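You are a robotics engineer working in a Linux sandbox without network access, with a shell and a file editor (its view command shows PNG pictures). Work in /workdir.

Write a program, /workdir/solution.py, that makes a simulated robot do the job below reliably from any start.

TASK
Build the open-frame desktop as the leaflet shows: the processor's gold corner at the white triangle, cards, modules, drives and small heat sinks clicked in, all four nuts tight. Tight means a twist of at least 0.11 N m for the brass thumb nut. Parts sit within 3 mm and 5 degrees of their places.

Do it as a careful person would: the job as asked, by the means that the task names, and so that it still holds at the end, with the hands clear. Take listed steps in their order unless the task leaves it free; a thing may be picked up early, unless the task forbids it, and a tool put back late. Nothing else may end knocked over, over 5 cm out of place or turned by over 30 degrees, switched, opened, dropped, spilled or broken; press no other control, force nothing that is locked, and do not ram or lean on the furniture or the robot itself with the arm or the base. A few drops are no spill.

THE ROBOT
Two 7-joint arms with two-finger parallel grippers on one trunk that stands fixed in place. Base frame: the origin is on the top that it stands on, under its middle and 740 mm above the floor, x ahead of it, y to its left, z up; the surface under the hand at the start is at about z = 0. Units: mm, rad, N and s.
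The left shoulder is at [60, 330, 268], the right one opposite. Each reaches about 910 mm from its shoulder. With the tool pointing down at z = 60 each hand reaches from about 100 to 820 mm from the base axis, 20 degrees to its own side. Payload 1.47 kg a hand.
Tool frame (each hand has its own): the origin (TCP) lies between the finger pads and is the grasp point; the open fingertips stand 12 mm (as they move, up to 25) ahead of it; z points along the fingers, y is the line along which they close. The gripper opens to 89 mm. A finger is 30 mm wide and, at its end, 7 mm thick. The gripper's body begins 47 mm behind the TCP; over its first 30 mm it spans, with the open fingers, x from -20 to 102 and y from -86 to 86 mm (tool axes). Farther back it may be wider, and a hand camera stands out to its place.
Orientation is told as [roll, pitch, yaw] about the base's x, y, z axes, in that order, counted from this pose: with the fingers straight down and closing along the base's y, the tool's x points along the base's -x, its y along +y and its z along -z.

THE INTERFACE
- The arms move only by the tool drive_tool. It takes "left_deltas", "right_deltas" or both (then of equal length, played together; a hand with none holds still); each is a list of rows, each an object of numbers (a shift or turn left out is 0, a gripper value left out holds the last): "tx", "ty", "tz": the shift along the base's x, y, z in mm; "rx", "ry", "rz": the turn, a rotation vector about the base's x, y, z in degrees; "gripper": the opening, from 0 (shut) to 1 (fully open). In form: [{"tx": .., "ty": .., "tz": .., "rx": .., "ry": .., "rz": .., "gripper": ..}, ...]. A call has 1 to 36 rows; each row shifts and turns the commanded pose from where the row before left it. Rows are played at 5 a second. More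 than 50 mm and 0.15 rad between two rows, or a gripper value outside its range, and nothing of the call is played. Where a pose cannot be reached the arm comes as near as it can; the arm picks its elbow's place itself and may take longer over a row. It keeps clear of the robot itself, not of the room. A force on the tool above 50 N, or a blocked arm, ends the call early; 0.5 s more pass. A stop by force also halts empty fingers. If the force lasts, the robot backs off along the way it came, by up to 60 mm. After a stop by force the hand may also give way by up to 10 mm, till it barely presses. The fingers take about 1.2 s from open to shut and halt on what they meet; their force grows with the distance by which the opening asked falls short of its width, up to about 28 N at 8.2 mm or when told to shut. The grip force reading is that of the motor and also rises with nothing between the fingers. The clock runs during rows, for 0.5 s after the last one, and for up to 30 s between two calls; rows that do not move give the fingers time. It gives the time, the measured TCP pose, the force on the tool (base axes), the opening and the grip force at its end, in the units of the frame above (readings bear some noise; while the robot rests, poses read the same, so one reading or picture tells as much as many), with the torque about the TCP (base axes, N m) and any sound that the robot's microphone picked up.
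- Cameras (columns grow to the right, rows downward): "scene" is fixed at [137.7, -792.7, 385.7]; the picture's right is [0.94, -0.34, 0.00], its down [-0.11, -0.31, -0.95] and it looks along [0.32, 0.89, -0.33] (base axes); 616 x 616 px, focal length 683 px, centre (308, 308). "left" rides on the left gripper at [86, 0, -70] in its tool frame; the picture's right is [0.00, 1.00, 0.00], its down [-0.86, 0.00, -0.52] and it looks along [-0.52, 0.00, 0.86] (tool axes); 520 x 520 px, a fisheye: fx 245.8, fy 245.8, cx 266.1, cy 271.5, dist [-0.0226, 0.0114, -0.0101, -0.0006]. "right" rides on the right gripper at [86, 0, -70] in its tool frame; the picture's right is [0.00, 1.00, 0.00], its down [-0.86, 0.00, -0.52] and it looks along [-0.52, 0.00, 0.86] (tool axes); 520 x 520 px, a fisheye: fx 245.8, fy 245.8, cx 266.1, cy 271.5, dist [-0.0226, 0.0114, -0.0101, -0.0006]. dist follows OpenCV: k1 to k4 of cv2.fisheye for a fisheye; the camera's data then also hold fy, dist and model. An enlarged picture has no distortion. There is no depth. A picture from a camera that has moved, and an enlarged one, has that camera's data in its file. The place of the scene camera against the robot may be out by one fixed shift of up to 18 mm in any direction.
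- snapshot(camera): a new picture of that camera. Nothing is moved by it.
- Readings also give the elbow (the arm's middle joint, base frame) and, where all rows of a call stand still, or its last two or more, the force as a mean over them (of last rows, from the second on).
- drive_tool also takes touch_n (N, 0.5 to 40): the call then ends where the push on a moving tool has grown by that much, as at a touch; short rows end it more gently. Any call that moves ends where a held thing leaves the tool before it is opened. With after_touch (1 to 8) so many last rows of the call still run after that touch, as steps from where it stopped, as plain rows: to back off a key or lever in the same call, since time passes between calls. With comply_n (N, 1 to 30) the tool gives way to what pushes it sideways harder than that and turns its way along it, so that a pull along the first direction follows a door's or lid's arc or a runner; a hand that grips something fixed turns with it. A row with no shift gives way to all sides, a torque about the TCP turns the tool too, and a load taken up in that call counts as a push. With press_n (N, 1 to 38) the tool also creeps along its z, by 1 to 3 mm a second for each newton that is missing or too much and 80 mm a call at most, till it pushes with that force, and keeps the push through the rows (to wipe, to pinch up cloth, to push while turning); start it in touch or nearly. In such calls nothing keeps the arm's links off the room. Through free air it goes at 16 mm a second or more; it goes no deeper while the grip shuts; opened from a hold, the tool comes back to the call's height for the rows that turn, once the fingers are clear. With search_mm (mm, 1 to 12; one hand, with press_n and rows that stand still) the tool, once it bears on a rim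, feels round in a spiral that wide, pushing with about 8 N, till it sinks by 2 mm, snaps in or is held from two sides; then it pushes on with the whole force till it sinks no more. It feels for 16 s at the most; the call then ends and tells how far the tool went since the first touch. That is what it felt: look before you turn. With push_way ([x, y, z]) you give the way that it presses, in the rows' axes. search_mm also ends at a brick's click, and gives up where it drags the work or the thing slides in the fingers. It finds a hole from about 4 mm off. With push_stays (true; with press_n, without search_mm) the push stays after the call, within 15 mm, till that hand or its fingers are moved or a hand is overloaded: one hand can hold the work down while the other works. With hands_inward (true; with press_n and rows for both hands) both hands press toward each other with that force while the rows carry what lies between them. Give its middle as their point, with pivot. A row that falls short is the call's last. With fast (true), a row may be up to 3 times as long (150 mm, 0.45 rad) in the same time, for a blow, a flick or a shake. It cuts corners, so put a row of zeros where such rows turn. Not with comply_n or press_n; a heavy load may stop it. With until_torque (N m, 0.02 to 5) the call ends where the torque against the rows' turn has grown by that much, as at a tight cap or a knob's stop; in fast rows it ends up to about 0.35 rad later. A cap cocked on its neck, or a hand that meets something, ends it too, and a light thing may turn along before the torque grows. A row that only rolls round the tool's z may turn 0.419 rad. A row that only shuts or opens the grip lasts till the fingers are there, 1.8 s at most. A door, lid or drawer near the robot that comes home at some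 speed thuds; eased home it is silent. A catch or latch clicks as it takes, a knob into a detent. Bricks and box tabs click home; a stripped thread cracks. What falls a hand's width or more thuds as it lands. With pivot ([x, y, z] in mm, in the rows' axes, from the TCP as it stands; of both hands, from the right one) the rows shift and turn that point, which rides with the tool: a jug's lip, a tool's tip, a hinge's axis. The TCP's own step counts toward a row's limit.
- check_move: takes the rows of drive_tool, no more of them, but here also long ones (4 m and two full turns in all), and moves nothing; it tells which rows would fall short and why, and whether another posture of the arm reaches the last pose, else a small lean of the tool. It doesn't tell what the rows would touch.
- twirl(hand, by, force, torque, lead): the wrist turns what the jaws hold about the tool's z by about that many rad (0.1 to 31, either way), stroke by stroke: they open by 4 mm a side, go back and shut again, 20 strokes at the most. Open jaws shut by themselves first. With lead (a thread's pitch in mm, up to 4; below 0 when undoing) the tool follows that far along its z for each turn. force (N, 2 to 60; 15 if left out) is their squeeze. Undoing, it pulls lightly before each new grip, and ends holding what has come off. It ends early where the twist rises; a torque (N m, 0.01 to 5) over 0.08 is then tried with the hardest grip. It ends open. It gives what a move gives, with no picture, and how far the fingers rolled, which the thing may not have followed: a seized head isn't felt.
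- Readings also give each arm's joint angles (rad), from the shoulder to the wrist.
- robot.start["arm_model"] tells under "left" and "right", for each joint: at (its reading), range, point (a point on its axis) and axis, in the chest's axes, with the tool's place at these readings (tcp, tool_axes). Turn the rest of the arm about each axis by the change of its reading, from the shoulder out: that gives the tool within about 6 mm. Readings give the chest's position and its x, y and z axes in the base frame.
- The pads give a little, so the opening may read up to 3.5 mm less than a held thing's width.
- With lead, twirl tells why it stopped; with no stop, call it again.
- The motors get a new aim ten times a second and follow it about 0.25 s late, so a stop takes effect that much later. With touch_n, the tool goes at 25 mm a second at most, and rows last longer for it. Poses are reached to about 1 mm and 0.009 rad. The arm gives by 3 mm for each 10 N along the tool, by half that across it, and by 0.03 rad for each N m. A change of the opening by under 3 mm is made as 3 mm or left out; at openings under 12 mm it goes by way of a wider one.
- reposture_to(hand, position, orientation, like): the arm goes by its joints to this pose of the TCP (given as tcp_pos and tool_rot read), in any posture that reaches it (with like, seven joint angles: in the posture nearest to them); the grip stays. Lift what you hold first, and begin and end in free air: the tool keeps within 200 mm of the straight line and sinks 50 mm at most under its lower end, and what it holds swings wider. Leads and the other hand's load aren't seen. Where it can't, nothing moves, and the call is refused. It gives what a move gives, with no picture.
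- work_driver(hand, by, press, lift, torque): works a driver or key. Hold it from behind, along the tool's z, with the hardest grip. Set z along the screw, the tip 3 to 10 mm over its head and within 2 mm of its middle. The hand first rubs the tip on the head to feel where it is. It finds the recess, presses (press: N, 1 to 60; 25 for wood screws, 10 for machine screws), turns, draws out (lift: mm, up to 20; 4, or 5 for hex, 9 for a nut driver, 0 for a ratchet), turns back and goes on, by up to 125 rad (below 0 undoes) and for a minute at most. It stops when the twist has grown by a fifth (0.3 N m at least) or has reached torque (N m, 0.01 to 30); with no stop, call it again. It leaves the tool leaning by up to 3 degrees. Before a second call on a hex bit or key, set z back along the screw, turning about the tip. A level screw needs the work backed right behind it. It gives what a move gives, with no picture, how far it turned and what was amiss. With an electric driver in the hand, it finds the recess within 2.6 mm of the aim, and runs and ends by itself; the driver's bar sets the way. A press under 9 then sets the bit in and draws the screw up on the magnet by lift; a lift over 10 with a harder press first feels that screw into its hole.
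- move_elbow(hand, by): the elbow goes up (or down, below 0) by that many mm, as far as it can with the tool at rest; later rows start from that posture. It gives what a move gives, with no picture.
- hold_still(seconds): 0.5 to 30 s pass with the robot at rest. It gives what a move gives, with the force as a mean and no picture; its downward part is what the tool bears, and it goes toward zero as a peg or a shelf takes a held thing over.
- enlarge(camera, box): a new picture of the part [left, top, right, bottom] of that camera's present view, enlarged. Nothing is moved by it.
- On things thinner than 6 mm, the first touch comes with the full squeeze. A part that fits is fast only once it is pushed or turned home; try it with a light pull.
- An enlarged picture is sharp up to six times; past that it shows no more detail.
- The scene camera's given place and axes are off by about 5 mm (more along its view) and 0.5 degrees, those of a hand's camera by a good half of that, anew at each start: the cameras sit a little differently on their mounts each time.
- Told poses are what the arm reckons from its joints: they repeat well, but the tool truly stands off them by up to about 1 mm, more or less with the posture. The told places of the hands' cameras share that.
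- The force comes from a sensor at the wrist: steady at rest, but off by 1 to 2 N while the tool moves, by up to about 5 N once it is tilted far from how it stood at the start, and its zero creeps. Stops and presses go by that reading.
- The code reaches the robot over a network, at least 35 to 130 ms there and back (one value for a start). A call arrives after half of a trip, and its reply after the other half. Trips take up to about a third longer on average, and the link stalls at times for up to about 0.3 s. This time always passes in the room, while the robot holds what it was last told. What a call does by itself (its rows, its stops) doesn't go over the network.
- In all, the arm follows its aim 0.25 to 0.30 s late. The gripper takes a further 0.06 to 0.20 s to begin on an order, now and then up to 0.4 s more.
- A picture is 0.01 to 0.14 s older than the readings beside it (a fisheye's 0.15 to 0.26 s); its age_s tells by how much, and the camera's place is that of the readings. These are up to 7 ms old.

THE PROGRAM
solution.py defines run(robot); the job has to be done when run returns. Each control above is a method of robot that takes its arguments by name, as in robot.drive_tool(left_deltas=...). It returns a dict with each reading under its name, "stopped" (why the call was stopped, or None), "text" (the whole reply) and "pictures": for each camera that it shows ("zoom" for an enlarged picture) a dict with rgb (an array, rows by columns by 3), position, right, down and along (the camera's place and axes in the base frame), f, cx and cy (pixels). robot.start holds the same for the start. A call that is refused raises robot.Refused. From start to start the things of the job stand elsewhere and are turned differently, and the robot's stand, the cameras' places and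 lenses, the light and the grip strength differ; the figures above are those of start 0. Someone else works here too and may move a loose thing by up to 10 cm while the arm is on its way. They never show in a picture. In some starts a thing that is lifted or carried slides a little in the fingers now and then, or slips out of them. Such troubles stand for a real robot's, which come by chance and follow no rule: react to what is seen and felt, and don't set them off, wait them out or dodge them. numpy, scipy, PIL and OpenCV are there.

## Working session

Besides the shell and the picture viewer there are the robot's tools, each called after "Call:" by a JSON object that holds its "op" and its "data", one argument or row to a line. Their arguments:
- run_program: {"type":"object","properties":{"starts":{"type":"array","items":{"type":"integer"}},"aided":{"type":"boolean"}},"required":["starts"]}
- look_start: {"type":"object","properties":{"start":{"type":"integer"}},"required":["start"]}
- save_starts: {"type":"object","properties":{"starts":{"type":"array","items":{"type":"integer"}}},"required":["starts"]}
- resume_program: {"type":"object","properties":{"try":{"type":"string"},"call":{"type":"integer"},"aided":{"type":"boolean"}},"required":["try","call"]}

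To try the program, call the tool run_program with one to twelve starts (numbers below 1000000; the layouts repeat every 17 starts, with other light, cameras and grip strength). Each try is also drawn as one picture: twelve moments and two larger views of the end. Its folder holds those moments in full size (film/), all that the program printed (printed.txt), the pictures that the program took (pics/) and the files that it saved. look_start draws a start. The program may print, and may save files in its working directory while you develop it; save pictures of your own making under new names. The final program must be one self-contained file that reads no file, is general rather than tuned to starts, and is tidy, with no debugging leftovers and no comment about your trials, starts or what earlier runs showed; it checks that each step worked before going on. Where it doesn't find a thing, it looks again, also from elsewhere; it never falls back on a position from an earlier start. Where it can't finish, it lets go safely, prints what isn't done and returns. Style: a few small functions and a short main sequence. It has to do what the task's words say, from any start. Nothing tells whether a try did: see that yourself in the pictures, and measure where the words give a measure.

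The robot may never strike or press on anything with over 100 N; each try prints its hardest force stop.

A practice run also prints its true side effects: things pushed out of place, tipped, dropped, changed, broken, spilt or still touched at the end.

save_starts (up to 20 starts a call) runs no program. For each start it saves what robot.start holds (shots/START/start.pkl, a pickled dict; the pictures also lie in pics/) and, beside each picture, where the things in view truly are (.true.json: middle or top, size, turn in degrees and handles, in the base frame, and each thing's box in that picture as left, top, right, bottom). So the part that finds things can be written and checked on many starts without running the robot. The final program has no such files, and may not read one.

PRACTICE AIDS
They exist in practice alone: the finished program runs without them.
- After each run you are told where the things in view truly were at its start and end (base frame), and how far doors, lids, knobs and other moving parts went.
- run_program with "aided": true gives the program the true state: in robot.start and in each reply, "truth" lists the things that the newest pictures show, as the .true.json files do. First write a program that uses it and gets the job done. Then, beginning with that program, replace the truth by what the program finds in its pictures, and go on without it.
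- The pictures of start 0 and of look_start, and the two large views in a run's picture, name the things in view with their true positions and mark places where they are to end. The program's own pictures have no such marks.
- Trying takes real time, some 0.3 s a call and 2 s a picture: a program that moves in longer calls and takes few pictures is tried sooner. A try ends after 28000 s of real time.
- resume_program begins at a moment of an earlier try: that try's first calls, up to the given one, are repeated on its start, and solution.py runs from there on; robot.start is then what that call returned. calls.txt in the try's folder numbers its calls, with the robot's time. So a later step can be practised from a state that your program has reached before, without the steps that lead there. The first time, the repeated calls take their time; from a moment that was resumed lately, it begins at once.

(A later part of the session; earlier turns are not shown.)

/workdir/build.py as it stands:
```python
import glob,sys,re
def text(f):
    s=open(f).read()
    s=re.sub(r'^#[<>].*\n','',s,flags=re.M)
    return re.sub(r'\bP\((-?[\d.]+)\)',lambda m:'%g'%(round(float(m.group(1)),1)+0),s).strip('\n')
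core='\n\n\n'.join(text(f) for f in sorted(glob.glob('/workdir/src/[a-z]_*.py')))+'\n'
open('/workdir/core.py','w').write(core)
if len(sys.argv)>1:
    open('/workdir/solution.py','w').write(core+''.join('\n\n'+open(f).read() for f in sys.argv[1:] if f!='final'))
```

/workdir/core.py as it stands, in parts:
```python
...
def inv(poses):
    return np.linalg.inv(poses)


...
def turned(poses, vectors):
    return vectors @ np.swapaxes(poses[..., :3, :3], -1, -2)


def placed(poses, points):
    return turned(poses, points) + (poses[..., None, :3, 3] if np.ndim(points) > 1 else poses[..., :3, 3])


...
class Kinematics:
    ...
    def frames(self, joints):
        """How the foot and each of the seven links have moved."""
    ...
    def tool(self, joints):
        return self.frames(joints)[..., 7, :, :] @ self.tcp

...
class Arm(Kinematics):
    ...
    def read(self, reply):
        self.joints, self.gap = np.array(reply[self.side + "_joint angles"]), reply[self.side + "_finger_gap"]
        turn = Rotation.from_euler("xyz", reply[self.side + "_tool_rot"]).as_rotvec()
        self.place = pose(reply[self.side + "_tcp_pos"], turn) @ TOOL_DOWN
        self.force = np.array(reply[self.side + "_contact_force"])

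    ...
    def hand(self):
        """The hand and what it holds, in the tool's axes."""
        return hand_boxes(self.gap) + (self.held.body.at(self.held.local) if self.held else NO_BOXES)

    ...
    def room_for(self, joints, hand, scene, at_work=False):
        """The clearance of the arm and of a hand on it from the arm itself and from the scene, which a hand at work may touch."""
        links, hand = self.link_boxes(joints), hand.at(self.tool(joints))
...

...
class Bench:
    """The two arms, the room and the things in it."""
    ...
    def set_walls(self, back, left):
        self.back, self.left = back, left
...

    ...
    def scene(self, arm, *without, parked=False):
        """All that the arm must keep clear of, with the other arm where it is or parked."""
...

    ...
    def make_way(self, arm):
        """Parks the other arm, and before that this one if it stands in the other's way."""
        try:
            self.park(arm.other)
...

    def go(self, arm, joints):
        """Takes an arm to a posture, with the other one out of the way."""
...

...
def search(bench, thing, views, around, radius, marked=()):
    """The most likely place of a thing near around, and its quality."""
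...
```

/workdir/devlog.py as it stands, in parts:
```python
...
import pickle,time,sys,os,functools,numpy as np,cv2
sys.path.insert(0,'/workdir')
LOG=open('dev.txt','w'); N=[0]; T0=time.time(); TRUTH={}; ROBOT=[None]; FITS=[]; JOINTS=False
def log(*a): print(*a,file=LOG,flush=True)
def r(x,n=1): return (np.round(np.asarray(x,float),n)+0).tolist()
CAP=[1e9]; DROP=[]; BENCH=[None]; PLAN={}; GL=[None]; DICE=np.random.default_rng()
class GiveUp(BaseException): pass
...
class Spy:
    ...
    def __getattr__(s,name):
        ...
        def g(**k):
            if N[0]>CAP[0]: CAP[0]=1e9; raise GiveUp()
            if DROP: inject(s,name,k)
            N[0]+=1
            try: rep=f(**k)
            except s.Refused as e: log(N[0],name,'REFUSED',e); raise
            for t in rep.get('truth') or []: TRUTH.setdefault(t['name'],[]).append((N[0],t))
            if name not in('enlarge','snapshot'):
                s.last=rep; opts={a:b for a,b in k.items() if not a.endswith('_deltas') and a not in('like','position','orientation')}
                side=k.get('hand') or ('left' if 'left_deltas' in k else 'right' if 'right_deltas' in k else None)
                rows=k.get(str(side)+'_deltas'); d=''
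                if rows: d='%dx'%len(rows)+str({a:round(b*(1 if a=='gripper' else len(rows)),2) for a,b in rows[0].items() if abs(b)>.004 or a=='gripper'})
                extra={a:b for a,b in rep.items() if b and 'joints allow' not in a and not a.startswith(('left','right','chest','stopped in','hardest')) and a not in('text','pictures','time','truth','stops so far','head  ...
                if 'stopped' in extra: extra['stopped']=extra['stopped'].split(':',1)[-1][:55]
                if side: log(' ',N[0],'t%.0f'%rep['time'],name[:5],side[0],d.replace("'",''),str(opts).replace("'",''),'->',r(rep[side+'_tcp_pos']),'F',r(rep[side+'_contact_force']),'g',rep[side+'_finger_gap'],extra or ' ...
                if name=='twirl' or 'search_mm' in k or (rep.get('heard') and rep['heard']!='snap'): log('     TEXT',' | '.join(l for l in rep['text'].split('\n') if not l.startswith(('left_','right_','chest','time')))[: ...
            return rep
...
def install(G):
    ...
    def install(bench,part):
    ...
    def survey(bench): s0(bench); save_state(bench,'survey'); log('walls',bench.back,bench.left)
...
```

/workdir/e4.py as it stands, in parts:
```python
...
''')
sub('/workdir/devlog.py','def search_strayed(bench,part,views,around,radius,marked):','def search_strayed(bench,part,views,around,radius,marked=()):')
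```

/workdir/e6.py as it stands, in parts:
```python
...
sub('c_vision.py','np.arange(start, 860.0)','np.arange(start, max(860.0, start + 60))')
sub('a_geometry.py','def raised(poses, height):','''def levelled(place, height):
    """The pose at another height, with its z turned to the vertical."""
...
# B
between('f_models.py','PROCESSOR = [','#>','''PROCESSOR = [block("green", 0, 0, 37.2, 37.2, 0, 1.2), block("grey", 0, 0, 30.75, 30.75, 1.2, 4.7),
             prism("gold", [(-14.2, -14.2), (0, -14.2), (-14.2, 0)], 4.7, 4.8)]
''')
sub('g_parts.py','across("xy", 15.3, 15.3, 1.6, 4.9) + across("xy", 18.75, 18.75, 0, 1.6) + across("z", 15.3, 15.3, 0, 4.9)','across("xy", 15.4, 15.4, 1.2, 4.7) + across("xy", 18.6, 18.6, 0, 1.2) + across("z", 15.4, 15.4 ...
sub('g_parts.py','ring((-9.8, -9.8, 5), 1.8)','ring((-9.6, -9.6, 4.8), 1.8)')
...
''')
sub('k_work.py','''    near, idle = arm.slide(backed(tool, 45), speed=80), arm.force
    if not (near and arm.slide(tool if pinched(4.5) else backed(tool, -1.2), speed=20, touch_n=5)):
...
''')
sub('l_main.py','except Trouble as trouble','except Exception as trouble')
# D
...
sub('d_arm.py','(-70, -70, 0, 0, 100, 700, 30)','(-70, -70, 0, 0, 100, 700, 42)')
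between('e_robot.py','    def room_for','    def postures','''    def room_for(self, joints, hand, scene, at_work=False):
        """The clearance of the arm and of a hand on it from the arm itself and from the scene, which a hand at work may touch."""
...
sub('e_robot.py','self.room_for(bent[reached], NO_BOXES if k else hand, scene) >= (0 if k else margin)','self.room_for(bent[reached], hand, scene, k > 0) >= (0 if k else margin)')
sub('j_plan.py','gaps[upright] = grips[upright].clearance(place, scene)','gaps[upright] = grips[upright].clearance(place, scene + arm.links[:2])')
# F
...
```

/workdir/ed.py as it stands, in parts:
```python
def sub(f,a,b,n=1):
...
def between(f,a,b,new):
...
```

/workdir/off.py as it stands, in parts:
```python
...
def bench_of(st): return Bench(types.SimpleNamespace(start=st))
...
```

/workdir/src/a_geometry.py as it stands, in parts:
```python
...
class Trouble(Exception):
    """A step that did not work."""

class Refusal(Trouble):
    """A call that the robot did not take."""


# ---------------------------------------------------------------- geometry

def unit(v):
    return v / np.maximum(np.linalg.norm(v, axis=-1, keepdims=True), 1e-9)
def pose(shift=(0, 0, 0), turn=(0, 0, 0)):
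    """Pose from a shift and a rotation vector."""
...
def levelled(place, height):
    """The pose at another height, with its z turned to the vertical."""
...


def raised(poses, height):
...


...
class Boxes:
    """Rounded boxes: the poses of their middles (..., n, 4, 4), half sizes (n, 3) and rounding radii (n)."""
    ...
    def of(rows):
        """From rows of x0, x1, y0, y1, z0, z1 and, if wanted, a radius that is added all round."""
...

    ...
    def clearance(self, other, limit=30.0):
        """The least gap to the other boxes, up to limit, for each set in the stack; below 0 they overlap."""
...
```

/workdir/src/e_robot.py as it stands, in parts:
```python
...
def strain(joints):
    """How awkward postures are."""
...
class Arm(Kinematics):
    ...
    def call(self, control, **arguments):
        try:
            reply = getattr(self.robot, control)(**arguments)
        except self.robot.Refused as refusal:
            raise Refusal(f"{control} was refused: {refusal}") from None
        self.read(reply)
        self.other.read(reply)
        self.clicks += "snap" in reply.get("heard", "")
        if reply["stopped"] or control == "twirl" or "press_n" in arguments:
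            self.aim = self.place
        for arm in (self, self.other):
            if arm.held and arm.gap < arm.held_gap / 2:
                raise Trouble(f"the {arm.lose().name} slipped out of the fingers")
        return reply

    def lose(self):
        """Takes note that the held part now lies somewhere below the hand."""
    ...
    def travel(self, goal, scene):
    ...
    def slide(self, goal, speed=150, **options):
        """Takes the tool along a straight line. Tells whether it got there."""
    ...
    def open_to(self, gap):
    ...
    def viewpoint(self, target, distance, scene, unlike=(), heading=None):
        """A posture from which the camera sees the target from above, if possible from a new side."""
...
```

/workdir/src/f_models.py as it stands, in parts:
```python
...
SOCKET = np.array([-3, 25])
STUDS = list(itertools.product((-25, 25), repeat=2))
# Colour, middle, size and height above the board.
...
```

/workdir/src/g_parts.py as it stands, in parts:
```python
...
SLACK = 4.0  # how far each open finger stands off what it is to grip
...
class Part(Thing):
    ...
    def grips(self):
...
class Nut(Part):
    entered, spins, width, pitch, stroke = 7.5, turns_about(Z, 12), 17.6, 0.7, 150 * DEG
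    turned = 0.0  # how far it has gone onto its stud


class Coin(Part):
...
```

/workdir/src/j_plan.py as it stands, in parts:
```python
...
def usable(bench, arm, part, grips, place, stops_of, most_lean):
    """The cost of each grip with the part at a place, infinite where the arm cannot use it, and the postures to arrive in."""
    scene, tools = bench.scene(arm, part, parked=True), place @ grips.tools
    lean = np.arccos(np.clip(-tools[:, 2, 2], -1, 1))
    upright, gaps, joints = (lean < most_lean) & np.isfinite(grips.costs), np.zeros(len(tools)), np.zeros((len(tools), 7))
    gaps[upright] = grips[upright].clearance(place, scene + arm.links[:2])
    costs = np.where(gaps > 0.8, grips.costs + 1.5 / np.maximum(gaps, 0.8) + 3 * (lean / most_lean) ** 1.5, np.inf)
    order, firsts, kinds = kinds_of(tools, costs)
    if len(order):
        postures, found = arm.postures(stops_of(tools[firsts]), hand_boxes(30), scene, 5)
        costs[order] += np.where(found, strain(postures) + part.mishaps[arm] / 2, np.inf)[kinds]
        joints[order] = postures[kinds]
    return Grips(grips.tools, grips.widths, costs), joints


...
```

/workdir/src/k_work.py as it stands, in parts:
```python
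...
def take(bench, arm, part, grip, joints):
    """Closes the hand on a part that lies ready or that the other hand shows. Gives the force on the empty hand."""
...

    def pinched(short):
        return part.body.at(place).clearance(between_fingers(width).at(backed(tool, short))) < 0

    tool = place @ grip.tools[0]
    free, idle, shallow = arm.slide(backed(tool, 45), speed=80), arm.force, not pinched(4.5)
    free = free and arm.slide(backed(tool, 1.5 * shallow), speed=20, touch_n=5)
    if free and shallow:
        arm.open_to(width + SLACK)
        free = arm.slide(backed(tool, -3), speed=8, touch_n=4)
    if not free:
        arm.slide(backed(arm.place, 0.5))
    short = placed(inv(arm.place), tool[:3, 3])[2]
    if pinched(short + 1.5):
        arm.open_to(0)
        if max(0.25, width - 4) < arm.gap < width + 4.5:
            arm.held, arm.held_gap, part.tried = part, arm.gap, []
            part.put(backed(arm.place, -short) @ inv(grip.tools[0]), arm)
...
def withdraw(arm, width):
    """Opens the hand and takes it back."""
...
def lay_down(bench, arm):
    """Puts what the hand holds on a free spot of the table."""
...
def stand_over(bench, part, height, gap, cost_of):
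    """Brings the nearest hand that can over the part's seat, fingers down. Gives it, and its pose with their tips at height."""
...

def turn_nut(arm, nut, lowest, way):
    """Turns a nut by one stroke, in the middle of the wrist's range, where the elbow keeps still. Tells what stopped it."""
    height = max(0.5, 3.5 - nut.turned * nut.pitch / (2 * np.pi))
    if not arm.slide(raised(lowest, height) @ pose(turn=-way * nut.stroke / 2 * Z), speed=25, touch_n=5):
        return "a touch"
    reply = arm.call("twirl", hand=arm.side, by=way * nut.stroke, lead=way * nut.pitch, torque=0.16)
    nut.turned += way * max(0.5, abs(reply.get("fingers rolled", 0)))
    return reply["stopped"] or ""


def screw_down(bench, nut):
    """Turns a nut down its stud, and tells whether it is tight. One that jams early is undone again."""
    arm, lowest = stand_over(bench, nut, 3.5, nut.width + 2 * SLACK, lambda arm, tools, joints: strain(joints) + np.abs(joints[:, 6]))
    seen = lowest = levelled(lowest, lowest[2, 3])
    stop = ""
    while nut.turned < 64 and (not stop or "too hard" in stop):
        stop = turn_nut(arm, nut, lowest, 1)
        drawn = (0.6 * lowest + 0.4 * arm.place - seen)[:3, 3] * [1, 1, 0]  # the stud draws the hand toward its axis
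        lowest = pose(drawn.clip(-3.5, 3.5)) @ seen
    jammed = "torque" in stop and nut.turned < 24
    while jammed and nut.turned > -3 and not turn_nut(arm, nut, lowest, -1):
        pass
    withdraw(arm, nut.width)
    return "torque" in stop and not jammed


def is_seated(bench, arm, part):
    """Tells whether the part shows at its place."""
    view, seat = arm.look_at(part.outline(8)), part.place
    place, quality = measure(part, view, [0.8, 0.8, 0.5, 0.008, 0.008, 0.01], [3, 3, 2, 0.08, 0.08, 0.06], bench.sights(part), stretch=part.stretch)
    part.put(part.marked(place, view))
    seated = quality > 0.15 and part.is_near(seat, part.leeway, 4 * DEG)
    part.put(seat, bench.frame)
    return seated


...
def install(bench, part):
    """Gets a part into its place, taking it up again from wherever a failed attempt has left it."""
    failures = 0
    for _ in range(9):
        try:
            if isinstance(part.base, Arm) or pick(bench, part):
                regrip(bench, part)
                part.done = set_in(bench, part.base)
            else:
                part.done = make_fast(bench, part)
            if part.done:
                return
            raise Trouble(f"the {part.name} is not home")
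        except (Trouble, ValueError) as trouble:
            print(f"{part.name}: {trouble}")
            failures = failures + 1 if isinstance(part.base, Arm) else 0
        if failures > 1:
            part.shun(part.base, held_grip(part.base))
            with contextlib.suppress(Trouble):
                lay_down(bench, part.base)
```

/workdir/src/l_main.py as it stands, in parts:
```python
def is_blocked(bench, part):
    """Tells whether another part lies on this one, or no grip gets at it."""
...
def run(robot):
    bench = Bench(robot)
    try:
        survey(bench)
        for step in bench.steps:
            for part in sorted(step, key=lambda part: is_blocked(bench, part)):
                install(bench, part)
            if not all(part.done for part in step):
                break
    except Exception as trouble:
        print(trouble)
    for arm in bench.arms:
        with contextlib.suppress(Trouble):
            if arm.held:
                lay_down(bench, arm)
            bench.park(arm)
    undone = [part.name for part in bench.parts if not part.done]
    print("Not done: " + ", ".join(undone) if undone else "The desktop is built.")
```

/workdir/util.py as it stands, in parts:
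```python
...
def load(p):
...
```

```bash
cd /workdir; cp -r src src_026; cat > e7.py <<'E'
import sys; sys.path.insert(0,'/workdir')
from ed import *
sub('a_geometry.py','''class Refusal(Trouble):
    """A call that the robot did not take."""
''','''class Refusal(Trouble):
    """A call that the robot did not take."""


class Slip(Exception):
    """A part that has left the fingers, which makes the whole plan for it void."""
''')
sub('e_robot.py','raise Trouble(f"the {arm.lose().name} slipped','raise Slip(f"the {arm.lose().name} slipped')
sub('f_models.py','STUDS = list(itertools.product((-25, 25), repeat=2))','STUDS = [(-25, -25), (25, 25), (-25, 25), (25, -25)]')
sub('g_parts.py','''    turned = 0.0  # how far it has gone onto its stud
''','''    turned = 0.0  # how far it has gone onto its stud
    snug = False  # it is to be drawn tight, and not only run down to just above the fan
''')
sub('j_plan.py','''    gaps[upright] = grips[upright].clearance(place, scene + arm.links[:2])
''','''    made = grips.costs == 0  # a grip that the hand already has is kept if it nearly fits
    gaps[upright] = grips[upright].clearance(place, scene + arm.links[:2]) + 1.5 * made[upright]
''')
sub('k_work.py','        arm.open_to(width + SLACK)\n','        arm.open_to(width + 2)\n')
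between('k_work.py','def turn_nut','def is_seated','''def turn_nut(arm, nut, lowest, way):
    """Turns a nut by one stroke, in the middle of the wrist's range, where the elbow keeps still. Tells what stopped it."""
    middle = raised(lowest, max(0.5, 3.5 - nut.turned * nut.pitch / (2 * np.pi)))
    if not all(arm.slide(middle @ pose(turn=roll * Z), speed=25, touch_n=5) for roll in (0, -way * nut.stroke / 2)):
        return "a touch"
    reply = arm.call("twirl", hand=arm.side, by=way * nut.stroke, lead=way * nut.pitch, torque=0.16)
    nut.turned += way * max(0.5, abs(reply.get("fingers rolled", 0)))
    return (reply["stopped"] or "") if arm.gap > nut.width else "an empty grip"


def screw_down(bench, nut):
    """Turns a nut down its stud, and tells whether it got as far as it was to go. One that jams early is undone again."""
    arm, lowest = stand_over(bench, nut, 3.5, nut.width + 2 * SLACK, lambda arm, tools, joints: strain(joints) + np.abs(joints[:, 6]))
    seen = lowest = levelled(lowest, lowest[2, 3])
    stop = ""
    while nut.turned < (72 if nut.snug else 28) and (not stop or "too hard" in stop):
        stop = turn_nut(arm, nut, lowest, 1)
        drawn = (0.6 * lowest + 0.4 * arm.place - seen)[:3, 3] * [1, 1, 0]  # the stud draws the hand toward its axis
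        lowest = pose(drawn.clip(-3.5, 3.5)) @ seen
    jammed = "torque" in stop and nut.turned < 24
    while jammed and nut.turned > -3 and not turn_nut(arm, nut, lowest, -1):
        pass
    withdraw(arm, nut.width)
    return not jammed if "torque" in stop else not nut.snug and nut.turned >= 28


''')
sub('k_work.py','''        except (Trouble, ValueError) as trouble:''','''        except Exception as trouble:''')
sub('k_work.py','''            with contextlib.suppress(Trouble):
                lay_down(bench, part.base)
''','''            with contextlib.suppress(Trouble, Slip):
                lay_down(bench, part.base)


def tighten(bench, nuts):
    """Draws the nuts tight crosswise, and goes round twice, so that the fan stays level and none is left slack."""
    for nut in 2 * nuts:
        started, nut.done, nut.snug = nut.done, False, True
        with contextlib.suppress(Trouble):
            nut.done = started and screw_down(bench, nut)
        if not nut.done:
            install(bench, nut)
''')
between('l_main.py','def run',None,'''def clear_away(bench):
    """Puts down what the hands still hold, and takes them out of the way."""
    for arm in bench.arms:
        with contextlib.suppress(Trouble, Slip):
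            if arm.held:
                lay_down(bench, arm)
    for arm in bench.arms:
        with contextlib.suppress(Trouble, Slip):
            bench.make_way(arm)


def run(robot):
    bench = Bench(robot)
    try:
        survey(bench)
        for step in bench.steps:
            for part in sorted(step, key=lambda part: is_blocked(bench, part)):
                install(bench, part)
            if isinstance(step[0], Nut):
                tighten(bench, step)
            if not all(part.done for part in step):
                break
    except Exception as trouble:
        print(trouble)
    clear_away(bench)
    undone = [part.name for part in bench.parts if not part.done]
    print("Not done: " + ", ".join(undone) if undone else "The desktop is built.")
''')
sub('devlog.py',"                if name=='twirl' or 'search_mm'","""                if name=='reposture_to':
                    dj=np.array(rep[side+'_joint angles'])-k['like']
                    if np.abs(dj).max()>.2: log('     UNLIKE',r(k['like'],2),r(rep[side+'_joint angles'],2),'from',r(JLAST.get(side,0),2))
                for sd in('left','right'): JLAST[sd]=rep[sd+'_joint angles']
                hp=[l for l in rep['text'].split('\\n') if l.startswith('hardest')]
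                if hp!=HP: HP[:]=hp; log('     HARD',hp)
                if 'search_mm'""")
sub('devlog.py',"CAP=[1e9];","JLAST={}; HP=[]; CAP=[1e9];")
E
python3 e7.py; python3 build.py; cat > probe_like.py <<'E'
import sys; sys.path.insert(0,'/workdir')
import devlog
def run(robot):
    spy=devlog.Spy(robot); b=Bench(spy)
    b.set_walls(690,b.left+10); b.unknown=Boxes.of([(150,900,-900,900,0,115),(500,900,-300,500,0,270),(-200,150,-900,900,0,60)])
    rng=np.random.default_rng(); n=0
    for a in b.arms:
        b.make_way(a)
        for k in range(60):
            try:
                s=np.sign(a.foot[1]); sc=b.scene(a)
                t=np.array([rng.uniform(150,420),s*rng.uniform(0,400),20])
                class V: camera=pose(t+[0,0,400])
                j=a.viewpoint(t,rng.uniform(260,420),sc,[V]*int(k%2))
                devlog.log('GOAL',devlog.r(j,2)); a.travel(j,sc)
            except Trouble as e: devlog.log('TROUBLE',e)
E
python3 build.py probe_like.py
```

```text
(no output)
```

Call:
{"op": "run_program", "data": {
  "starts": [2]
}}

```text
start 2: the program ran to its end; ended at 266 s after 132 calls; force stops 0; side effects: none; picture: runs/027_start2/film.png
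truly, at the start (base frame, mm): computer frame middle [375.0, 140.0, 40.0], turned -90.0 degrees; processor middle [449.0, -175.0, 20.0], turned -84.0 degrees; processor cooler middle [323.0, -92.0, 13.0], turned 160.0 degrees; cooler fan middle [309.0, -223.0, 8.0], turned -89.0 degrees; network card middle [256.0, 507.0, 44.0], turned -101.0 degrees; graphics card middle [353.0, 459.0, 11.0], turned 16.0 degrees; memory stick middle [224.0, 417.0, 26.0], turned -101.0 degrees; memory stick middle [216.0, 373.0, 26.0], turned -101.0 degrees; teal disk drive middle [548.0, -297.0, 61.0], turned -84.0 degrees; orange disk drive middle [503.0, -302.0, 61.0], turned -84.0 degrees; purple disk drive middle [459.0, -307.0, 61.0], turned -84.0 degrees; power module middle [525.0, -222.0, 29.0], turned -84.0 degrees; flash module middle [525.0, -177.0, 30.0], turned -84.0 degrees; coin cell middle [519.0, -133.0, 18.0], turned -84.0 degrees; chipset heat sink middle [117.0, -242.0, 7.0], turned -120.0 degrees; regulator heat sink middle [367.0, -346.0, 8.0], turned 148.0 degrees
truly, at the end (base frame, mm): computer frame middle [375.0, 140.0, 40.0], turned -90.0 degrees; processor middle [449.0, -175.0, 20.0], turned -84.0 degrees; processor cooler middle [323.0, -92.0, 13.0], turned 160.0 degrees; cooler fan middle [309.0, -223.0, 8.0], turned -89.0 degrees; network card middle [256.0, 507.0, 44.0], turned -101.0 degrees; graphics card middle [353.0, 459.0, 11.0], turned 16.0 degrees; memory stick middle [224.0, 417.0, 26.0], turned -101.0 degrees; memory stick middle [216.0, 373.0, 26.0], turned -101.0 degrees; teal disk drive middle [548.0, -297.0, 61.0], turned -84.0 degrees; orange disk drive middle [503.0, -302.0, 61.0], turned -84.0 degrees; purple disk drive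 middle [459.0, -307.0, 61.0], turned -84.0 degrees; power module middle [525.0, -222.0, 29.0], turned -84.0 degrees; flash module middle [525.0, -177.0, 30.0], turned -84.0 degrees; coin cell middle [519.0, -133.0, 18.0], turned -84.0 degrees; chipset heat sink middle [117.0, -242.0, 7.0], turned -120.0 degrees; regulator heat sink middle [367.0, -346.0, 8.0], turned 148.0 degrees
```

```bash
cd /workdir; grep -c GOAL runs/027_start2/dev.txt; grep -E "UNLIKE|REFUSED|TROUBLE|HARD|stopped" runs/027_start2/dev.txt | cut -c1-260; grep GOAL runs/027_start2/dev.txt | python3 -c "
import sys,numpy as np
J=np.array([eval(l[5:]) for l in sys.stdin]); print(J.min(0),J.max(0)); print(J[J[:,3]>2.8])"
```

```text
120
[-0.94 -1.43  0.    1.13 -0.68  0.76 -2.91] [1.37 0.69 0.01 3.06 0.88 1.93 2.84]
[[-0.73 -1.22  0.    2.81  0.15  1.52 -1.23]
 [-0.2  -0.79  0.    2.94  0.88  1.05 -1.25]
 [-0.39 -1.02  0.    2.87  0.19  1.09 -0.78]
 [ 0.08 -1.07  0.    3.01  0.74  1.33 -1.66]
 [ 0.23 -1.35  0.    2.85  0.23  1.5  -1.12]
 [ 0.22 -1.05  0.    2.87  0.53  1.35 -0.5 ]
 [-0.18 -1.31  0.    2.98  0.11  1.35 -0.78]
 [ 0.94 -0.84  0.    2.93  0.29  0.76  1.2 ]
 [ 0.24 -1.1   0.    2.87  0.35  1.16  0.85]
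 [-0.15 -0.84  0.    2.88  0.53  1.18 -2.89]
 [ 1.14 -1.43  0.    3.06 -0.21  1.18 -1.55]
 [ 0.33 -1.31  0.    3.01  0.05  1.21 -0.43]
 [ 1.11 -1.05  0.    2.96 -0.68  1.4   0.79]
 [ 0.66 -1.29  0.    2.99  0.01  1.18 -0.05]
 [-0.28 -0.77  0.    2.87  0.74  1.16 -1.08]]
```

```bash
cd /workdir; cat > probe_like.py <<'E'
import sys; sys.path.insert(0,'/workdir')
import devlog
def run(robot):
    spy=devlog.Spy(robot); b=Bench(spy)
    b.set_walls(690,b.left+10); b.unknown=Boxes.of([(150,900,-900,900,0,115),(500,900,-300,500,0,270),(-200,150,-900,900,0,60)])
    rng=np.random.default_rng(); n=0
    a=b.arms[1]; b.make_way(a); sc=b.scene(a); home=np.array([0.48,-0.82,0,2.45,0.05,1.26,-0.2])
    for k in range(56):
        kind=k%4
        for _ in range(3000):
            j=rng.uniform([-.6,-1.7,0,2.5,-.9,.8,-2],[1,-.9,0,2.95,.9,1.9,2])
            if kind in(0,1): j[3]=rng.uniform(3.0,3.099)
            if kind==2: j[6]=rng.choice([-1,1])*rng.uniform(2.9,2.954)
            if kind==3: j[1]=rng.uniform(-1.96,-1.55)
            if a.room_for(j,a.hand(),sc)>=20: break
        else: continue
        try:
            a.travel(home,sc); devlog.log('GOAL',devlog.r(j,3),devlog.r(a.tool(j)[:3,3],0)); a.travel(j,sc)
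        except Trouble as e: devlog.log('TROUBLE',e)
E
python3 build.py probe_like.py
```

```text
(no output)
```

Call:
{"op": "run_program", "data": {
  "starts": [2]
}}

```text
start 2: the program ran to its end; ended at 389 s after 137 calls; force stops 0; side effects: none; picture: runs/028_start2/film.png
truly, at the start (base frame, mm): computer frame middle [375.0, 140.0, 40.0], turned -90.0 degrees; processor middle [449.0, -175.0, 20.0], turned -84.0 degrees; processor cooler middle [323.0, -92.0, 13.0], turned 160.0 degrees; cooler fan middle [309.0, -223.0, 8.0], turned -89.0 degrees; network card middle [256.0, 507.0, 44.0], turned -101.0 degrees; graphics card middle [353.0, 459.0, 11.0], turned 16.0 degrees; memory stick middle [224.0, 417.0, 26.0], turned -101.0 degrees; memory stick middle [216.0, 373.0, 26.0], turned -101.0 degrees; teal disk drive middle [548.0, -297.0, 61.0], turned -84.0 degrees; orange disk drive middle [503.0, -302.0, 61.0], turned -84.0 degrees; purple disk drive middle [459.0, -307.0, 61.0], turned -84.0 degrees; power module middle [525.0, -222.0, 29.0], turned -84.0 degrees; flash module middle [525.0, -177.0, 30.0], turned -84.0 degrees; coin cell middle [519.0, -133.0, 18.0], turned -84.0 degrees; chipset heat sink middle [117.0, -242.0, 7.0], turned -120.0 degrees; regulator heat sink middle [367.0, -346.0, 8.0], turned 148.0 degrees
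truly, at the end (base frame, mm): computer frame middle [375.0, 140.0, 40.0], turned -90.0 degrees; processor middle [449.0, -175.0, 20.0], turned -84.0 degrees; processor cooler middle [323.0, -92.0, 13.0], turned 160.0 degrees; cooler fan middle [309.0, -223.0, 8.0], turned -89.0 degrees; network card middle [256.0, 507.0, 44.0], turned -101.0 degrees; graphics card middle [353.0, 459.0, 11.0], turned 16.0 degrees; memory stick middle [224.0, 417.0, 26.0], turned -101.0 degrees; memory stick middle [216.0, 373.0, 26.0], turned -101.0 degrees; teal disk drive middle [548.0, -297.0, 61.0], turned -84.0 degrees; orange disk drive middle [503.0, -302.0, 61.0], turned -84.0 degrees; purple disk drive middle [459.0, -307.0, 61.0], turned -84.0 degrees; power module middle [525.0, -222.0, 29.0], turned -84.0 degrees; flash module middle [525.0, -177.0, 30.0], turned -84.0 degrees; coin cell middle [519.0, -133.0, 18.0], turned -84.0 degrees; chipset heat sink middle [117.0, -242.0, 7.0], turned -120.0 degrees; regulator heat sink middle [367.0, -346.0, 8.0], turned 148.0 degrees
```

```bash
cd /workdir; grep -E "GOAL|UNLIKE|REFUSED|TROUBLE|HARD|stopped" runs/028_start2/dev.txt | cut -c1-220
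```

```text
GOAL [-0.472, -1.685, 0.0, 3.078, -0.665, 1.394, -1.894] [151.0, -536.0, 266.0]
GOAL [0.569, -1.082, 0.0, 3.017, -0.655, 1.464, -0.424] [257.0, -376.0, 190.0]
GOAL [0.611, -1.478, 0.0, 2.723, -0.071, 1.322, -2.928] [241.0, -222.0, 365.0]
GOAL [-0.363, -1.704, 0.0, 2.914, 0.218, 1.165, 1.583] [281.0, -369.0, 353.0]
     UNLIKE [-0.36, -1.7, 0.0, 2.91, 0.22, 1.16, 1.58] [0.71, -1.14, -0.11, 2.56, 2.48, -1.13, -0.45] from [0.48, -0.82, 0.0, 2.45, 0.05, 1.26, -0.2]
GOAL [0.871, -1.5, 0.0, 3.078, 0.078, 1.144, -0.979] [193.0, -149.0, 222.0]
GOAL [0.455, -1.125, 0.0, 3.096, -0.602, 0.881, -0.8] [326.0, -289.0, 187.0]
GOAL [0.656, -1.083, 0.0, 2.777, -0.397, 0.921, 2.92] [338.0, -189.0, 323.0]
GOAL [0.336, -1.816, 0.0, 2.814, 0.614, 1.621, 1.672] [119.0, -157.0, 361.0]
     UNLIKE [0.34, -1.82, 0.0, 2.81, 0.61, 1.62, 1.67] [1.81, -1.19, -0.01, 2.52, 2.75, -1.13, -0.16] from [0.49, -0.82, -0.01, 2.45, 0.05, 1.25, -0.2]
GOAL [0.083, -1.262, 0.0, 3.01, -0.718, 1.071, 1.393] [315.0, -428.0, 257.0]
GOAL [0.566, -1.224, 0.0, 3.081, -0.538, 1.265, 1.585] [272.0, -324.0, 178.0]
GOAL [0.702, -1.398, 0.0, 2.786, -0.603, 1.096, -2.954] [317.0, -250.0, 392.0]
GOAL [0.294, -1.562, 0.0, 2.889, -0.686, 1.698, 0.693] [213.0, -452.0, 301.0]
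GOAL [-0.447, -1.023, 0.0, 3.0, -0.498, 1.17, 0.45] [206.0, -504.0, 176.0]
GOAL [0.947, -1.589, 0.0, 3.082, -0.376, 1.153, 1.641] [249.0, -189.0, 252.0]
GOAL [0.62, -1.243, 0.0, 2.677, 0.733, 1.312, -2.914] [159.0, -80.0, 392.0]
GOAL [0.875, -1.597, 0.0, 2.537, 0.583, 1.002, -1.049] [103.0, -135.0, 581.0]
     UNLIKE [0.88, -1.6, 0.0, 2.54, 0.58, 1.0, -1.05] [2.22, -1.08, 0.15, 2.12, 2.25, -1.23, -2.83] from [0.48, -0.82, 0.0, 2.45, 0.05, 1.26, -0.19]
GOAL [0.957, -1.168, 0.0, 3.055, -0.84, 1.262, 0.082] [302.0, -260.0, 218.0]
GOAL [0.121, -1.289, 0.0, 3.046, 0.082, 1.217, 1.609] [257.0, -289.0, 183.0]
GOAL [0.028, -1.204, 0.0, 2.5, -0.353, 1.27, -2.904] [310.0, -397.0, 436.0]
GOAL [0.839, -1.952, 0.0, 2.877, -0.783, 1.233, 1.466] [267.0, -319.0, 451.0]
     UNLIKE [0.84, -1.95, 0.0, 2.88, -0.78, 1.23, 1.47] [-1.5, -1.2, -0.09, 2.65, -1.98, -1.63, 2.5] from [0.48, -0.82, 0.0, 2.45, 0.04, 1.26, -0.19]
GOAL [0.925, -1.67, 0.0, 3.009, -0.888, 1.361, -0.604] [304.0, -296.0, 335.0]
     UNLIKE [0.93, -1.67, 0.0, 3.01, -0.89, 1.36, -0.6] [-0.58, -1.34, 0.3, 2.67, -2.59, -0.83, 1.11] from [0.49, -0.82, -0.01, 2.45, 0.05, 1.26, -0.2]
GOAL [-0.002, -1.613, 0.0, 3.004, -0.173, 1.085, -0.807] [300.0, -362.0, 301.0]
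GOAL [0.387, -1.175, 0.0, 2.865, 0.674, 1.381, 2.915] [190.0, -123.0, 274.0]
GOAL [0.901, -1.669, 0.0, 2.618, 0.796, 0.997, -1.518] [70.0, -127.0, 574.0]
     UNLIKE [0.9, -1.67, 0.0, 2.62, 0.8, 1.0, -1.52] [0.25, -1.07, -0.16, 2.29, -1.92, -1.48, 1.04] from [0.49, -0.82, -0.01, 2.45, 0.04, 1.26, -0.2]
GOAL [0.69, -1.34, 0.0, 3.012, -0.567, 1.011, 1.547] [315.0, -238.0, 267.0]
GOAL [0.822, -1.227, 0.0, 3.024, -0.426, 0.837, 0.445] [292.0, -161.0, 248.0]
GOAL [0.033, -1.081, 0.0, 2.532, 0.306, 1.473, -2.905] [281.0, -251.0, 356.0]
GOAL [-0.286, -1.694, 0.0, 2.876, -0.035, 0.979, -1.654] [286.0, -402.0, 411.0]
     UNLIKE [-0.29, -1.69, 0.0, 2.88, -0.03, 0.98, -1.65] [-1.24, -1.11, 0.02, 2.5, -2.33, -1.16, 0.44] from [0.48, -0.82, 0.0, 2.45, 0.05, 1.26, -0.2]
GOAL [-0.055, -1.467, 0.0, 3.03, -0.011, 1.003, 0.56] [314.0, -346.0, 265.0]
GOAL [0.679, -1.582, 0.0, 3.013, -0.641, 1.417, -0.71] [281.0, -330.0, 273.0]
GOAL [0.244, -0.937, 0.0, 2.912, 0.883, 1.383, -2.936] [206.0, -112.0, 240.0]
GOAL [-0.525, -1.813, 0.0, 2.768, 0.49, 1.267, -1.192] [254.0, -326.0, 441.0]
     UNLIKE [-0.53, -1.81, 0.0, 2.77, 0.49, 1.27, -1.19] [-1.09, -1.16, -0.1, 2.48, -2.29, -1.39, 1.26] from [0.48, -0.82, 0.0, 2.45, 0.04, 1.26, -0.2]
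GOAL [0.947, -1.414, 0.0, 3.021, 0.404, 1.338, -1.845] [98.0, -127.0, 221.0]
GOAL [0.386, -1.087, 0.0, 3.029, 0.187, 0.897, 1.453] [290.0, -207.0, 188.0]
GOAL [0.967, -1.051, 0.0, 2.721, 0.327, 1.304, 2.923] [137.0, -95.0, 283.0]
GOAL [-0.003, -1.802, 0.0, 2.697, -0.433, 1.095, 1.911] [227.0, -408.0, 509.0]
81 reposture_to REFUSED it found no way there; nothing moved
     UNLIKE [0.24, -1.31, 0.0, 2.57, -0.19, 1.18, 0.86] [1.35, -0.88, -0.24, 2.22, 2.28, -1.48, -1.42] from [0.48, -0.82, 0.0, 2.45, 0.05, 1.26, -0.2]
     UNLIKE [0.68, -1.34, -0.12, 2.46, 0.93, -0.19, 0.25] [0.04, -0.99, -0.48, 2.26, -1.41, -0.74, 2.68] from [1.35, -0.88, -0.24, 2.22, 2.28, -1.48, -1.42]
GOAL [0.241, -1.344, 0.0, 3.089, -0.501, 1.115, -1.816] [298.0, -365.0, 209.0]
GOAL [-0.317, -1.512, 0.0, 3.066, -0.166, 1.072, 0.356] [278.0, -433.0, 246.0]
GOAL [0.402, -0.944, 0.0, 2.851, 0.825, 0.816, 2.923] [323.0, -116.0, 287.0]
GOAL [-0.148, -1.874, 0.0, 2.947, 0.551, 0.905, -1.932] [284.0, -286.0, 453.0]
     UNLIKE [-0.15, -1.87, 0.0, 2.95, 0.55, 0.9, -1.93] [-0.74, -1.16, -0.18, 2.62, -2.11, -1.18, 0.38] from [0.49, -0.82, -0.01, 2.45, 0.04, 1.26, -0.19]
GOAL [-0.417, -1.053, 0.0, 3.025, -0.001, 0.813, 0.698] [311.0, -441.0, 191.0]
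GOAL [-0.369, -1.267, 0.0, 3.057, 0.42, 1.477, 0.181] [222.0, -289.0, 172.0]
GOAL [-0.262, -1.571, 0.0, 2.82, -0.855, 1.425, 2.931] [170.0, -542.0, 392.0]
     UNLIKE [-0.26, -1.57, 0.0, 2.82, -0.86, 1.42, 2.93] [0.07, -0.91, -0.03, 2.58, 2.15, -1.42, 0.33] from [0.48, -0.83, 0.0, 2.46, 0.04, 1.25, -0.2]
GOAL [0.781, -1.572, 0.0, 2.653, 0.869, 1.193, 0.312] [77.0, -97.0, 511.0]
     UNLIKE [0.78, -1.57, 0.0, 2.65, 0.87, 1.19, 0.31] [0.24, -0.98, -0.03, 2.36, -1.98, -1.51, 2.92] from [0.49, -0.82, 0.0, 2.45, 0.04, 1.26, -0.19]
GOAL [0.753, -1.156, 0.0, 3.027, 0.605, 1.426, 0.578] [80.0, -129.0, 191.0]
GOAL [0.711, -1.324, 0.0, 3.083, -0.128, 1.04, 1.399] [252.0, -194.0, 197.0]
GOAL [0.928, -1.41, 0.0, 2.625, -0.628, 1.778, 2.944] [246.0, -334.0, 372.0]
GOAL [-0.206, -1.749, 0.0, 2.616, -0.779, 0.994, 1.837] [174.0, -473.0, 587.0]
111 reposture_to REFUSED it found no way there; nothing moved
     UNLIKE [0.14, -1.28, 0.0, 2.53, -0.37, 1.13, 0.82] [-1.22, -0.95, 0.24, 2.12, -2.41, -1.28, 2.83] from [0.49, -0.82, -0.01, 2.45, 0.05, 1.26, -0.19]
113 reposture_to REFUSED it found no way there; nothing moved
GOAL [0.918, -1.675, 0.0, 3.047, 0.405, 1.378, -0.569] [101.0, -129.0, 252.0]
GOAL [0.927, -1.112, 0.0, 3.047, 0.207, 1.037, -1.577] [167.0, -128.0, 168.0]
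GOAL [0.552, -1.688, 0.0, 2.601, 0.215, 0.884, 2.917] [199.0, -209.0, 578.0]
122 reposture_to REFUSED it found no way there; nothing moved
     UNLIKE [0.52, -1.25, 0.0, 2.53, 0.13, 1.07, 1.36] [1.82, -0.91, -0.26, 2.11, 2.3, -1.38, -0.75] from [0.48, -0.82, 0.0, 2.45, 0.05, 1.26, -0.2]
     UNLIKE [1.19, -1.3, -0.13, 2.36, 1.26, -0.25, 1.08] [-0.29, -1.16, -0.03, 2.38, 1.96, 1.01, 1.16] from [1.82, -0.91, -0.26, 2.11, 2.3, -1.38, -0.75]
GOAL [0.586, -1.581, 0.0, 2.768, -0.687, 1.107, -1.164] [304.0, -310.0, 450.0]
     UNLIKE [0.59, -1.58, 0.0, 2.77, -0.69, 1.11, -1.16] [-0.67, -1.17, 0.1, 2.37, -2.53, -0.98, 0.7] from [0.49, -0.82, 0.0, 2.45, 0.04, 1.26, -0.19]
GOAL [0.98, -1.46, 0.0, 3.013, -0.212, 1.113, -1.037] [224.0, -156.0, 256.0]
GOAL [-0.031, -1.242, 0.0, 3.095, -0.499, 1.046, 1.08] [286.0, -421.0, 190.0]
GOAL [-0.319, -1.549, 0.0, 2.829, -0.526, 0.886, 2.918] [280.0, -478.0, 442.0]
     UNLIKE [-0.32, -1.55, 0.0, 2.83, -0.53, 0.89, 2.92] [0.56, -0.96, -0.06, 2.5, 2.03, -1.34, 0.62] from [0.49, -0.82, 0.0, 2.45, 0.05, 1.26, -0.2]
GOAL [0.019, -1.855, 0.0, 2.513, -0.523, 1.891, 0.431] [88.0, -458.0, 413.0]
     UNLIKE [0.02, -1.86, 0.0, 2.51, -0.52, 1.89, 0.43] [1.89, -1.33, 0.29, 2.26, -0.13, 2.85, 2.48] from [0.48, -0.82, 0.0, 2.45, 0.05, 1.26, -0.2]
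```

```bash
cd /workdir; cat > t36.py <<'E'
from off import *
import re
b=bench_of(pickle.load(open('runs/028_start2/start.pkl','rb'))); a=b.arms[1]
rows=[]
for run in ('027','028'):
  L=open(f'runs/{run}_start2/dev.txt').read().split('\n')
  for i,l in enumerate(L):
    if l.startswith('GOAL'):
        j=np.array(eval(re.search(r'\[.*?\]',l).group())); nxt=[]
        for m in L[i+1:]:
            if m.startswith('GOAL'): break
            nxt.append(m)
        bad='R' if 'REFUSED' in nxt[0] else 'U' if any('UNLIKE' in m for m in nxt[:3]) else ''
        rows.append((j,bad))
    if 'UNLIKE' in l and 'REFUSED' in L[i-2]: rows.append((np.array(eval(re.search(r'\[.*?\]',l).group())),'M'))
out=[]
for j,bad in rows:
    F=a.frames(j); P=[placed(F[k],a.points[k]) for k in range(7)]
    fw=turned(F[1],turned(inv(a.frames(np.zeros(7))[1]),X))
    w=P[5]-a.foot; out.append((w@fw,w[2],(placed(F[6],a.points[6])-a.foot)@fw,j[1],j[3],j[4],j[5],bad))
for o in sorted(out)[:60]: print(np.round(o[:-1],2),o[-1])
E
OMP_NUM_THREADS=1 python3 t36.py
```

```text
[-1.4778e+02  5.5443e+02 -4.2880e+01 -1.8600e+00  2.5100e+00 -5.2000e-01
  1.8900e+00] U
[-86.65 548.24  20.55  -1.75   2.62  -0.78   0.99] R
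[-7.8440e+01  5.2645e+02  3.8080e+01 -1.8000e+00  2.7000e+00 -4.3000e-01
  1.1000e+00] R
[-7.3420e+01  5.5638e+02  3.7750e+01 -1.6900e+00  2.6000e+00  2.2000e-01
  8.8000e-01] R
[-64.56 475.51  46.62  -1.95   2.88  -0.78   1.23] U
[-63.43 553.8   47.64  -1.67   2.62   0.8    1.  ] U
[-63.34 577.18  50.64  -1.6    2.54   0.58   1.  ] U
[-6.2160e+01  5.0956e+02  5.6300e+01 -1.8100e+00  2.7700e+00  4.9000e-01
  1.2700e+00] U
[-51.1  498.33  53.21  -1.82   2.81   0.61   1.62] U
[-31.33 462.01  85.75  -1.87   2.95   0.55   0.9 ] U
[-27.24 549.43  85.54  -1.57   2.65   0.87   1.19] U
[-9.6200e+00  4.8540e+02  1.1322e+02 -1.6900e+00  2.8800e+00 -4.0000e-02
  9.8000e-01] U
[ -4.91 517.38 113.58  -1.58   2.77  -0.69   1.11] U
[-4.2400e+00  4.7429e+02  1.1727e+02 -1.7000e+00  2.9100e+00  2.2000e-01
  1.1600e+00] U
[  7.44 502.04 109.74  -1.57   2.82  -0.86   1.42] U
[ 1.2850e+01  5.3023e+02  1.2928e+02 -1.4800e+00  2.7200e+00 -7.0000e-02
  1.3200e+00] 
[ 13.28 558.45  95.43  -1.41   2.62  -0.63   1.78] 
[ 14.16 499.07 136.    -1.55   2.83  -0.53   0.89] U
[ 18.82 445.07 122.25  -1.67   3.01  -0.89   1.36] U
[ 21.18 480.7  102.14  -1.56   2.89  -0.69   1.7 ] 
[ 2.1830e+01  5.7637e+02  1.1017e+02 -1.3400e+00  2.5600e+00 -1.8000e-01
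  1.7800e+00] 
[ 2.3620e+01  4.3309e+02  1.2959e+02 -1.6800e+00  3.0500e+00  4.0000e-01
  1.3800e+00] 
[ 26.36 423.35 128.19  -1.68   3.08  -0.66   1.39] 
[ 2.8200e+01  4.4533e+02  1.4772e+02 -1.6100e+00  3.0000e+00 -1.7000e-01
  1.0800e+00] 
[ 3.2880e+01  5.7257e+02  1.5317e+02 -1.3100e+00  2.5700e+00 -1.9000e-01
  1.1800e+00] M
[ 34.83 441.42 133.29  -1.58   3.01  -0.64   1.42] 
[ 3.4990e+01  5.8362e+02  1.5571e+02 -1.2800e+00  2.5300e+00 -3.7000e-01
  1.1300e+00] M
[ 4.1570e+01  4.1877e+02  1.5421e+02 -1.5900e+00  3.0800e+00 -3.8000e-01
  1.1500e+00] 
[ 43.13 508.31 160.89  -1.4    2.79  -0.6    1.1 ] 
[ 4.4450e+01  5.8243e+02  1.6672e+02 -1.2500e+00  2.5300e+00  1.3000e-01
  1.0700e+00] M
[ 5.1770e+01  4.2060e+02  1.6568e+02 -1.5100e+00  3.0700e+00 -1.7000e-01
  1.0700e+00] 
[ 5.3980e+01  5.8938e+02  1.6933e+02 -1.2000e+00  2.5000e+00 -3.5000e-01
  1.2700e+00] 
[ 5.4520e+01  4.1585e+02  1.6343e+02 -1.5000e+00  3.0800e+00  8.0000e-02
  1.1400e+00] 
[ 5.5700e+01  4.3589e+02  1.6763e+02 -1.4600e+00  3.0100e+00 -2.1000e-01
  1.1100e+00] 
[ 5.5930e+01  4.3047e+02  1.7246e+02 -1.4700e+00  3.0300e+00 -1.0000e-02
  1.0000e+00] 
[ 6.1800e+01  4.8467e+02  1.5055e+02 -1.3500e+00  2.8500e+00  2.3000e-01
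  1.5000e+00] 
[ 6.3770e+01  4.1792e+02  1.6727e+02 -1.4300e+00  3.0600e+00 -2.1000e-01
  1.1800e+00] 
[ 6.3900e+01  4.3039e+02  1.5759e+02 -1.4100e+00  3.0200e+00  4.0000e-01
  1.3400e+00] 
[ 68.27 535.27 173.17  -1.24   2.68   0.73   1.31] 
[ 75.38 428.36 187.11  -1.34   3.01  -0.57   1.01] 
[ 7.5440e+01  5.4437e+02  1.5416e+02 -1.2000e+00  2.6400e+00  2.1000e-01
  1.6700e+00] 
[ 77.07 401.72 178.16  -1.34   3.09  -0.5    1.12] 
[ 7.8960e+01  4.3720e+02  1.6619e+02 -1.3100e+00  2.9800e+00  1.1000e-01
  1.3500e+00] 
[ 7.9670e+01  4.0226e+02  1.8389e+02 -1.3200e+00  3.0800e+00 -1.3000e-01
  1.0400e+00] 
[ 8.0090e+01  4.2673e+02  1.7632e+02 -1.3100e+00  3.0100e+00  5.0000e-02
  1.2100e+00] 
[ 8.2670e+01  4.3209e+02  1.8116e+02 -1.2900e+00  2.9900e+00  1.0000e-02
  1.1800e+00] 
[ 8.4100e+01  4.1239e+02  1.7524e+02 -1.2900e+00  3.0500e+00  8.0000e-02
  1.2200e+00] 
[ 8.5920e+01  5.1086e+02  1.7894e+02 -1.2000e+00  2.7400e+00  1.8000e-01
  1.4100e+00] 
[ 8.6840e+01  4.8864e+02  1.6587e+02 -1.2200e+00  2.8100e+00  1.5000e-01
  1.5200e+00] 
[ 87.29 406.64 152.24  -1.27   3.06   0.42   1.48] 
[ 87.63 422.7  192.57  -1.26   3.01  -0.72   1.07] 
[ 90.19 391.08 188.81  -1.24   3.1   -0.5    1.05] 
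[ 92.74 394.34 173.4   -1.22   3.08  -0.54   1.26] 
[ 93.01 414.62 206.98  -1.23   3.02  -0.43   0.84] 
[ 9.6970e+01  5.6981e+02  1.9161e+02 -1.0800e+00  2.5300e+00  3.1000e-01
  1.4700e+00] 
[ 9.7960e+01  5.0626e+02  1.9570e+02 -1.1500e+00  2.7400e+00 -6.0000e-02
  1.3000e+00] 
[ 99.2  465.36 183.94  -1.18   2.86   0.67   1.38] 
[100.65 398.03 183.1   -1.17   3.06  -0.84   1.26] 
[103.11 406.6  167.63  -1.16   3.03   0.6    1.43] 
[103.9  379.36 206.24  -1.12   3.1   -0.6    0.88] 
```

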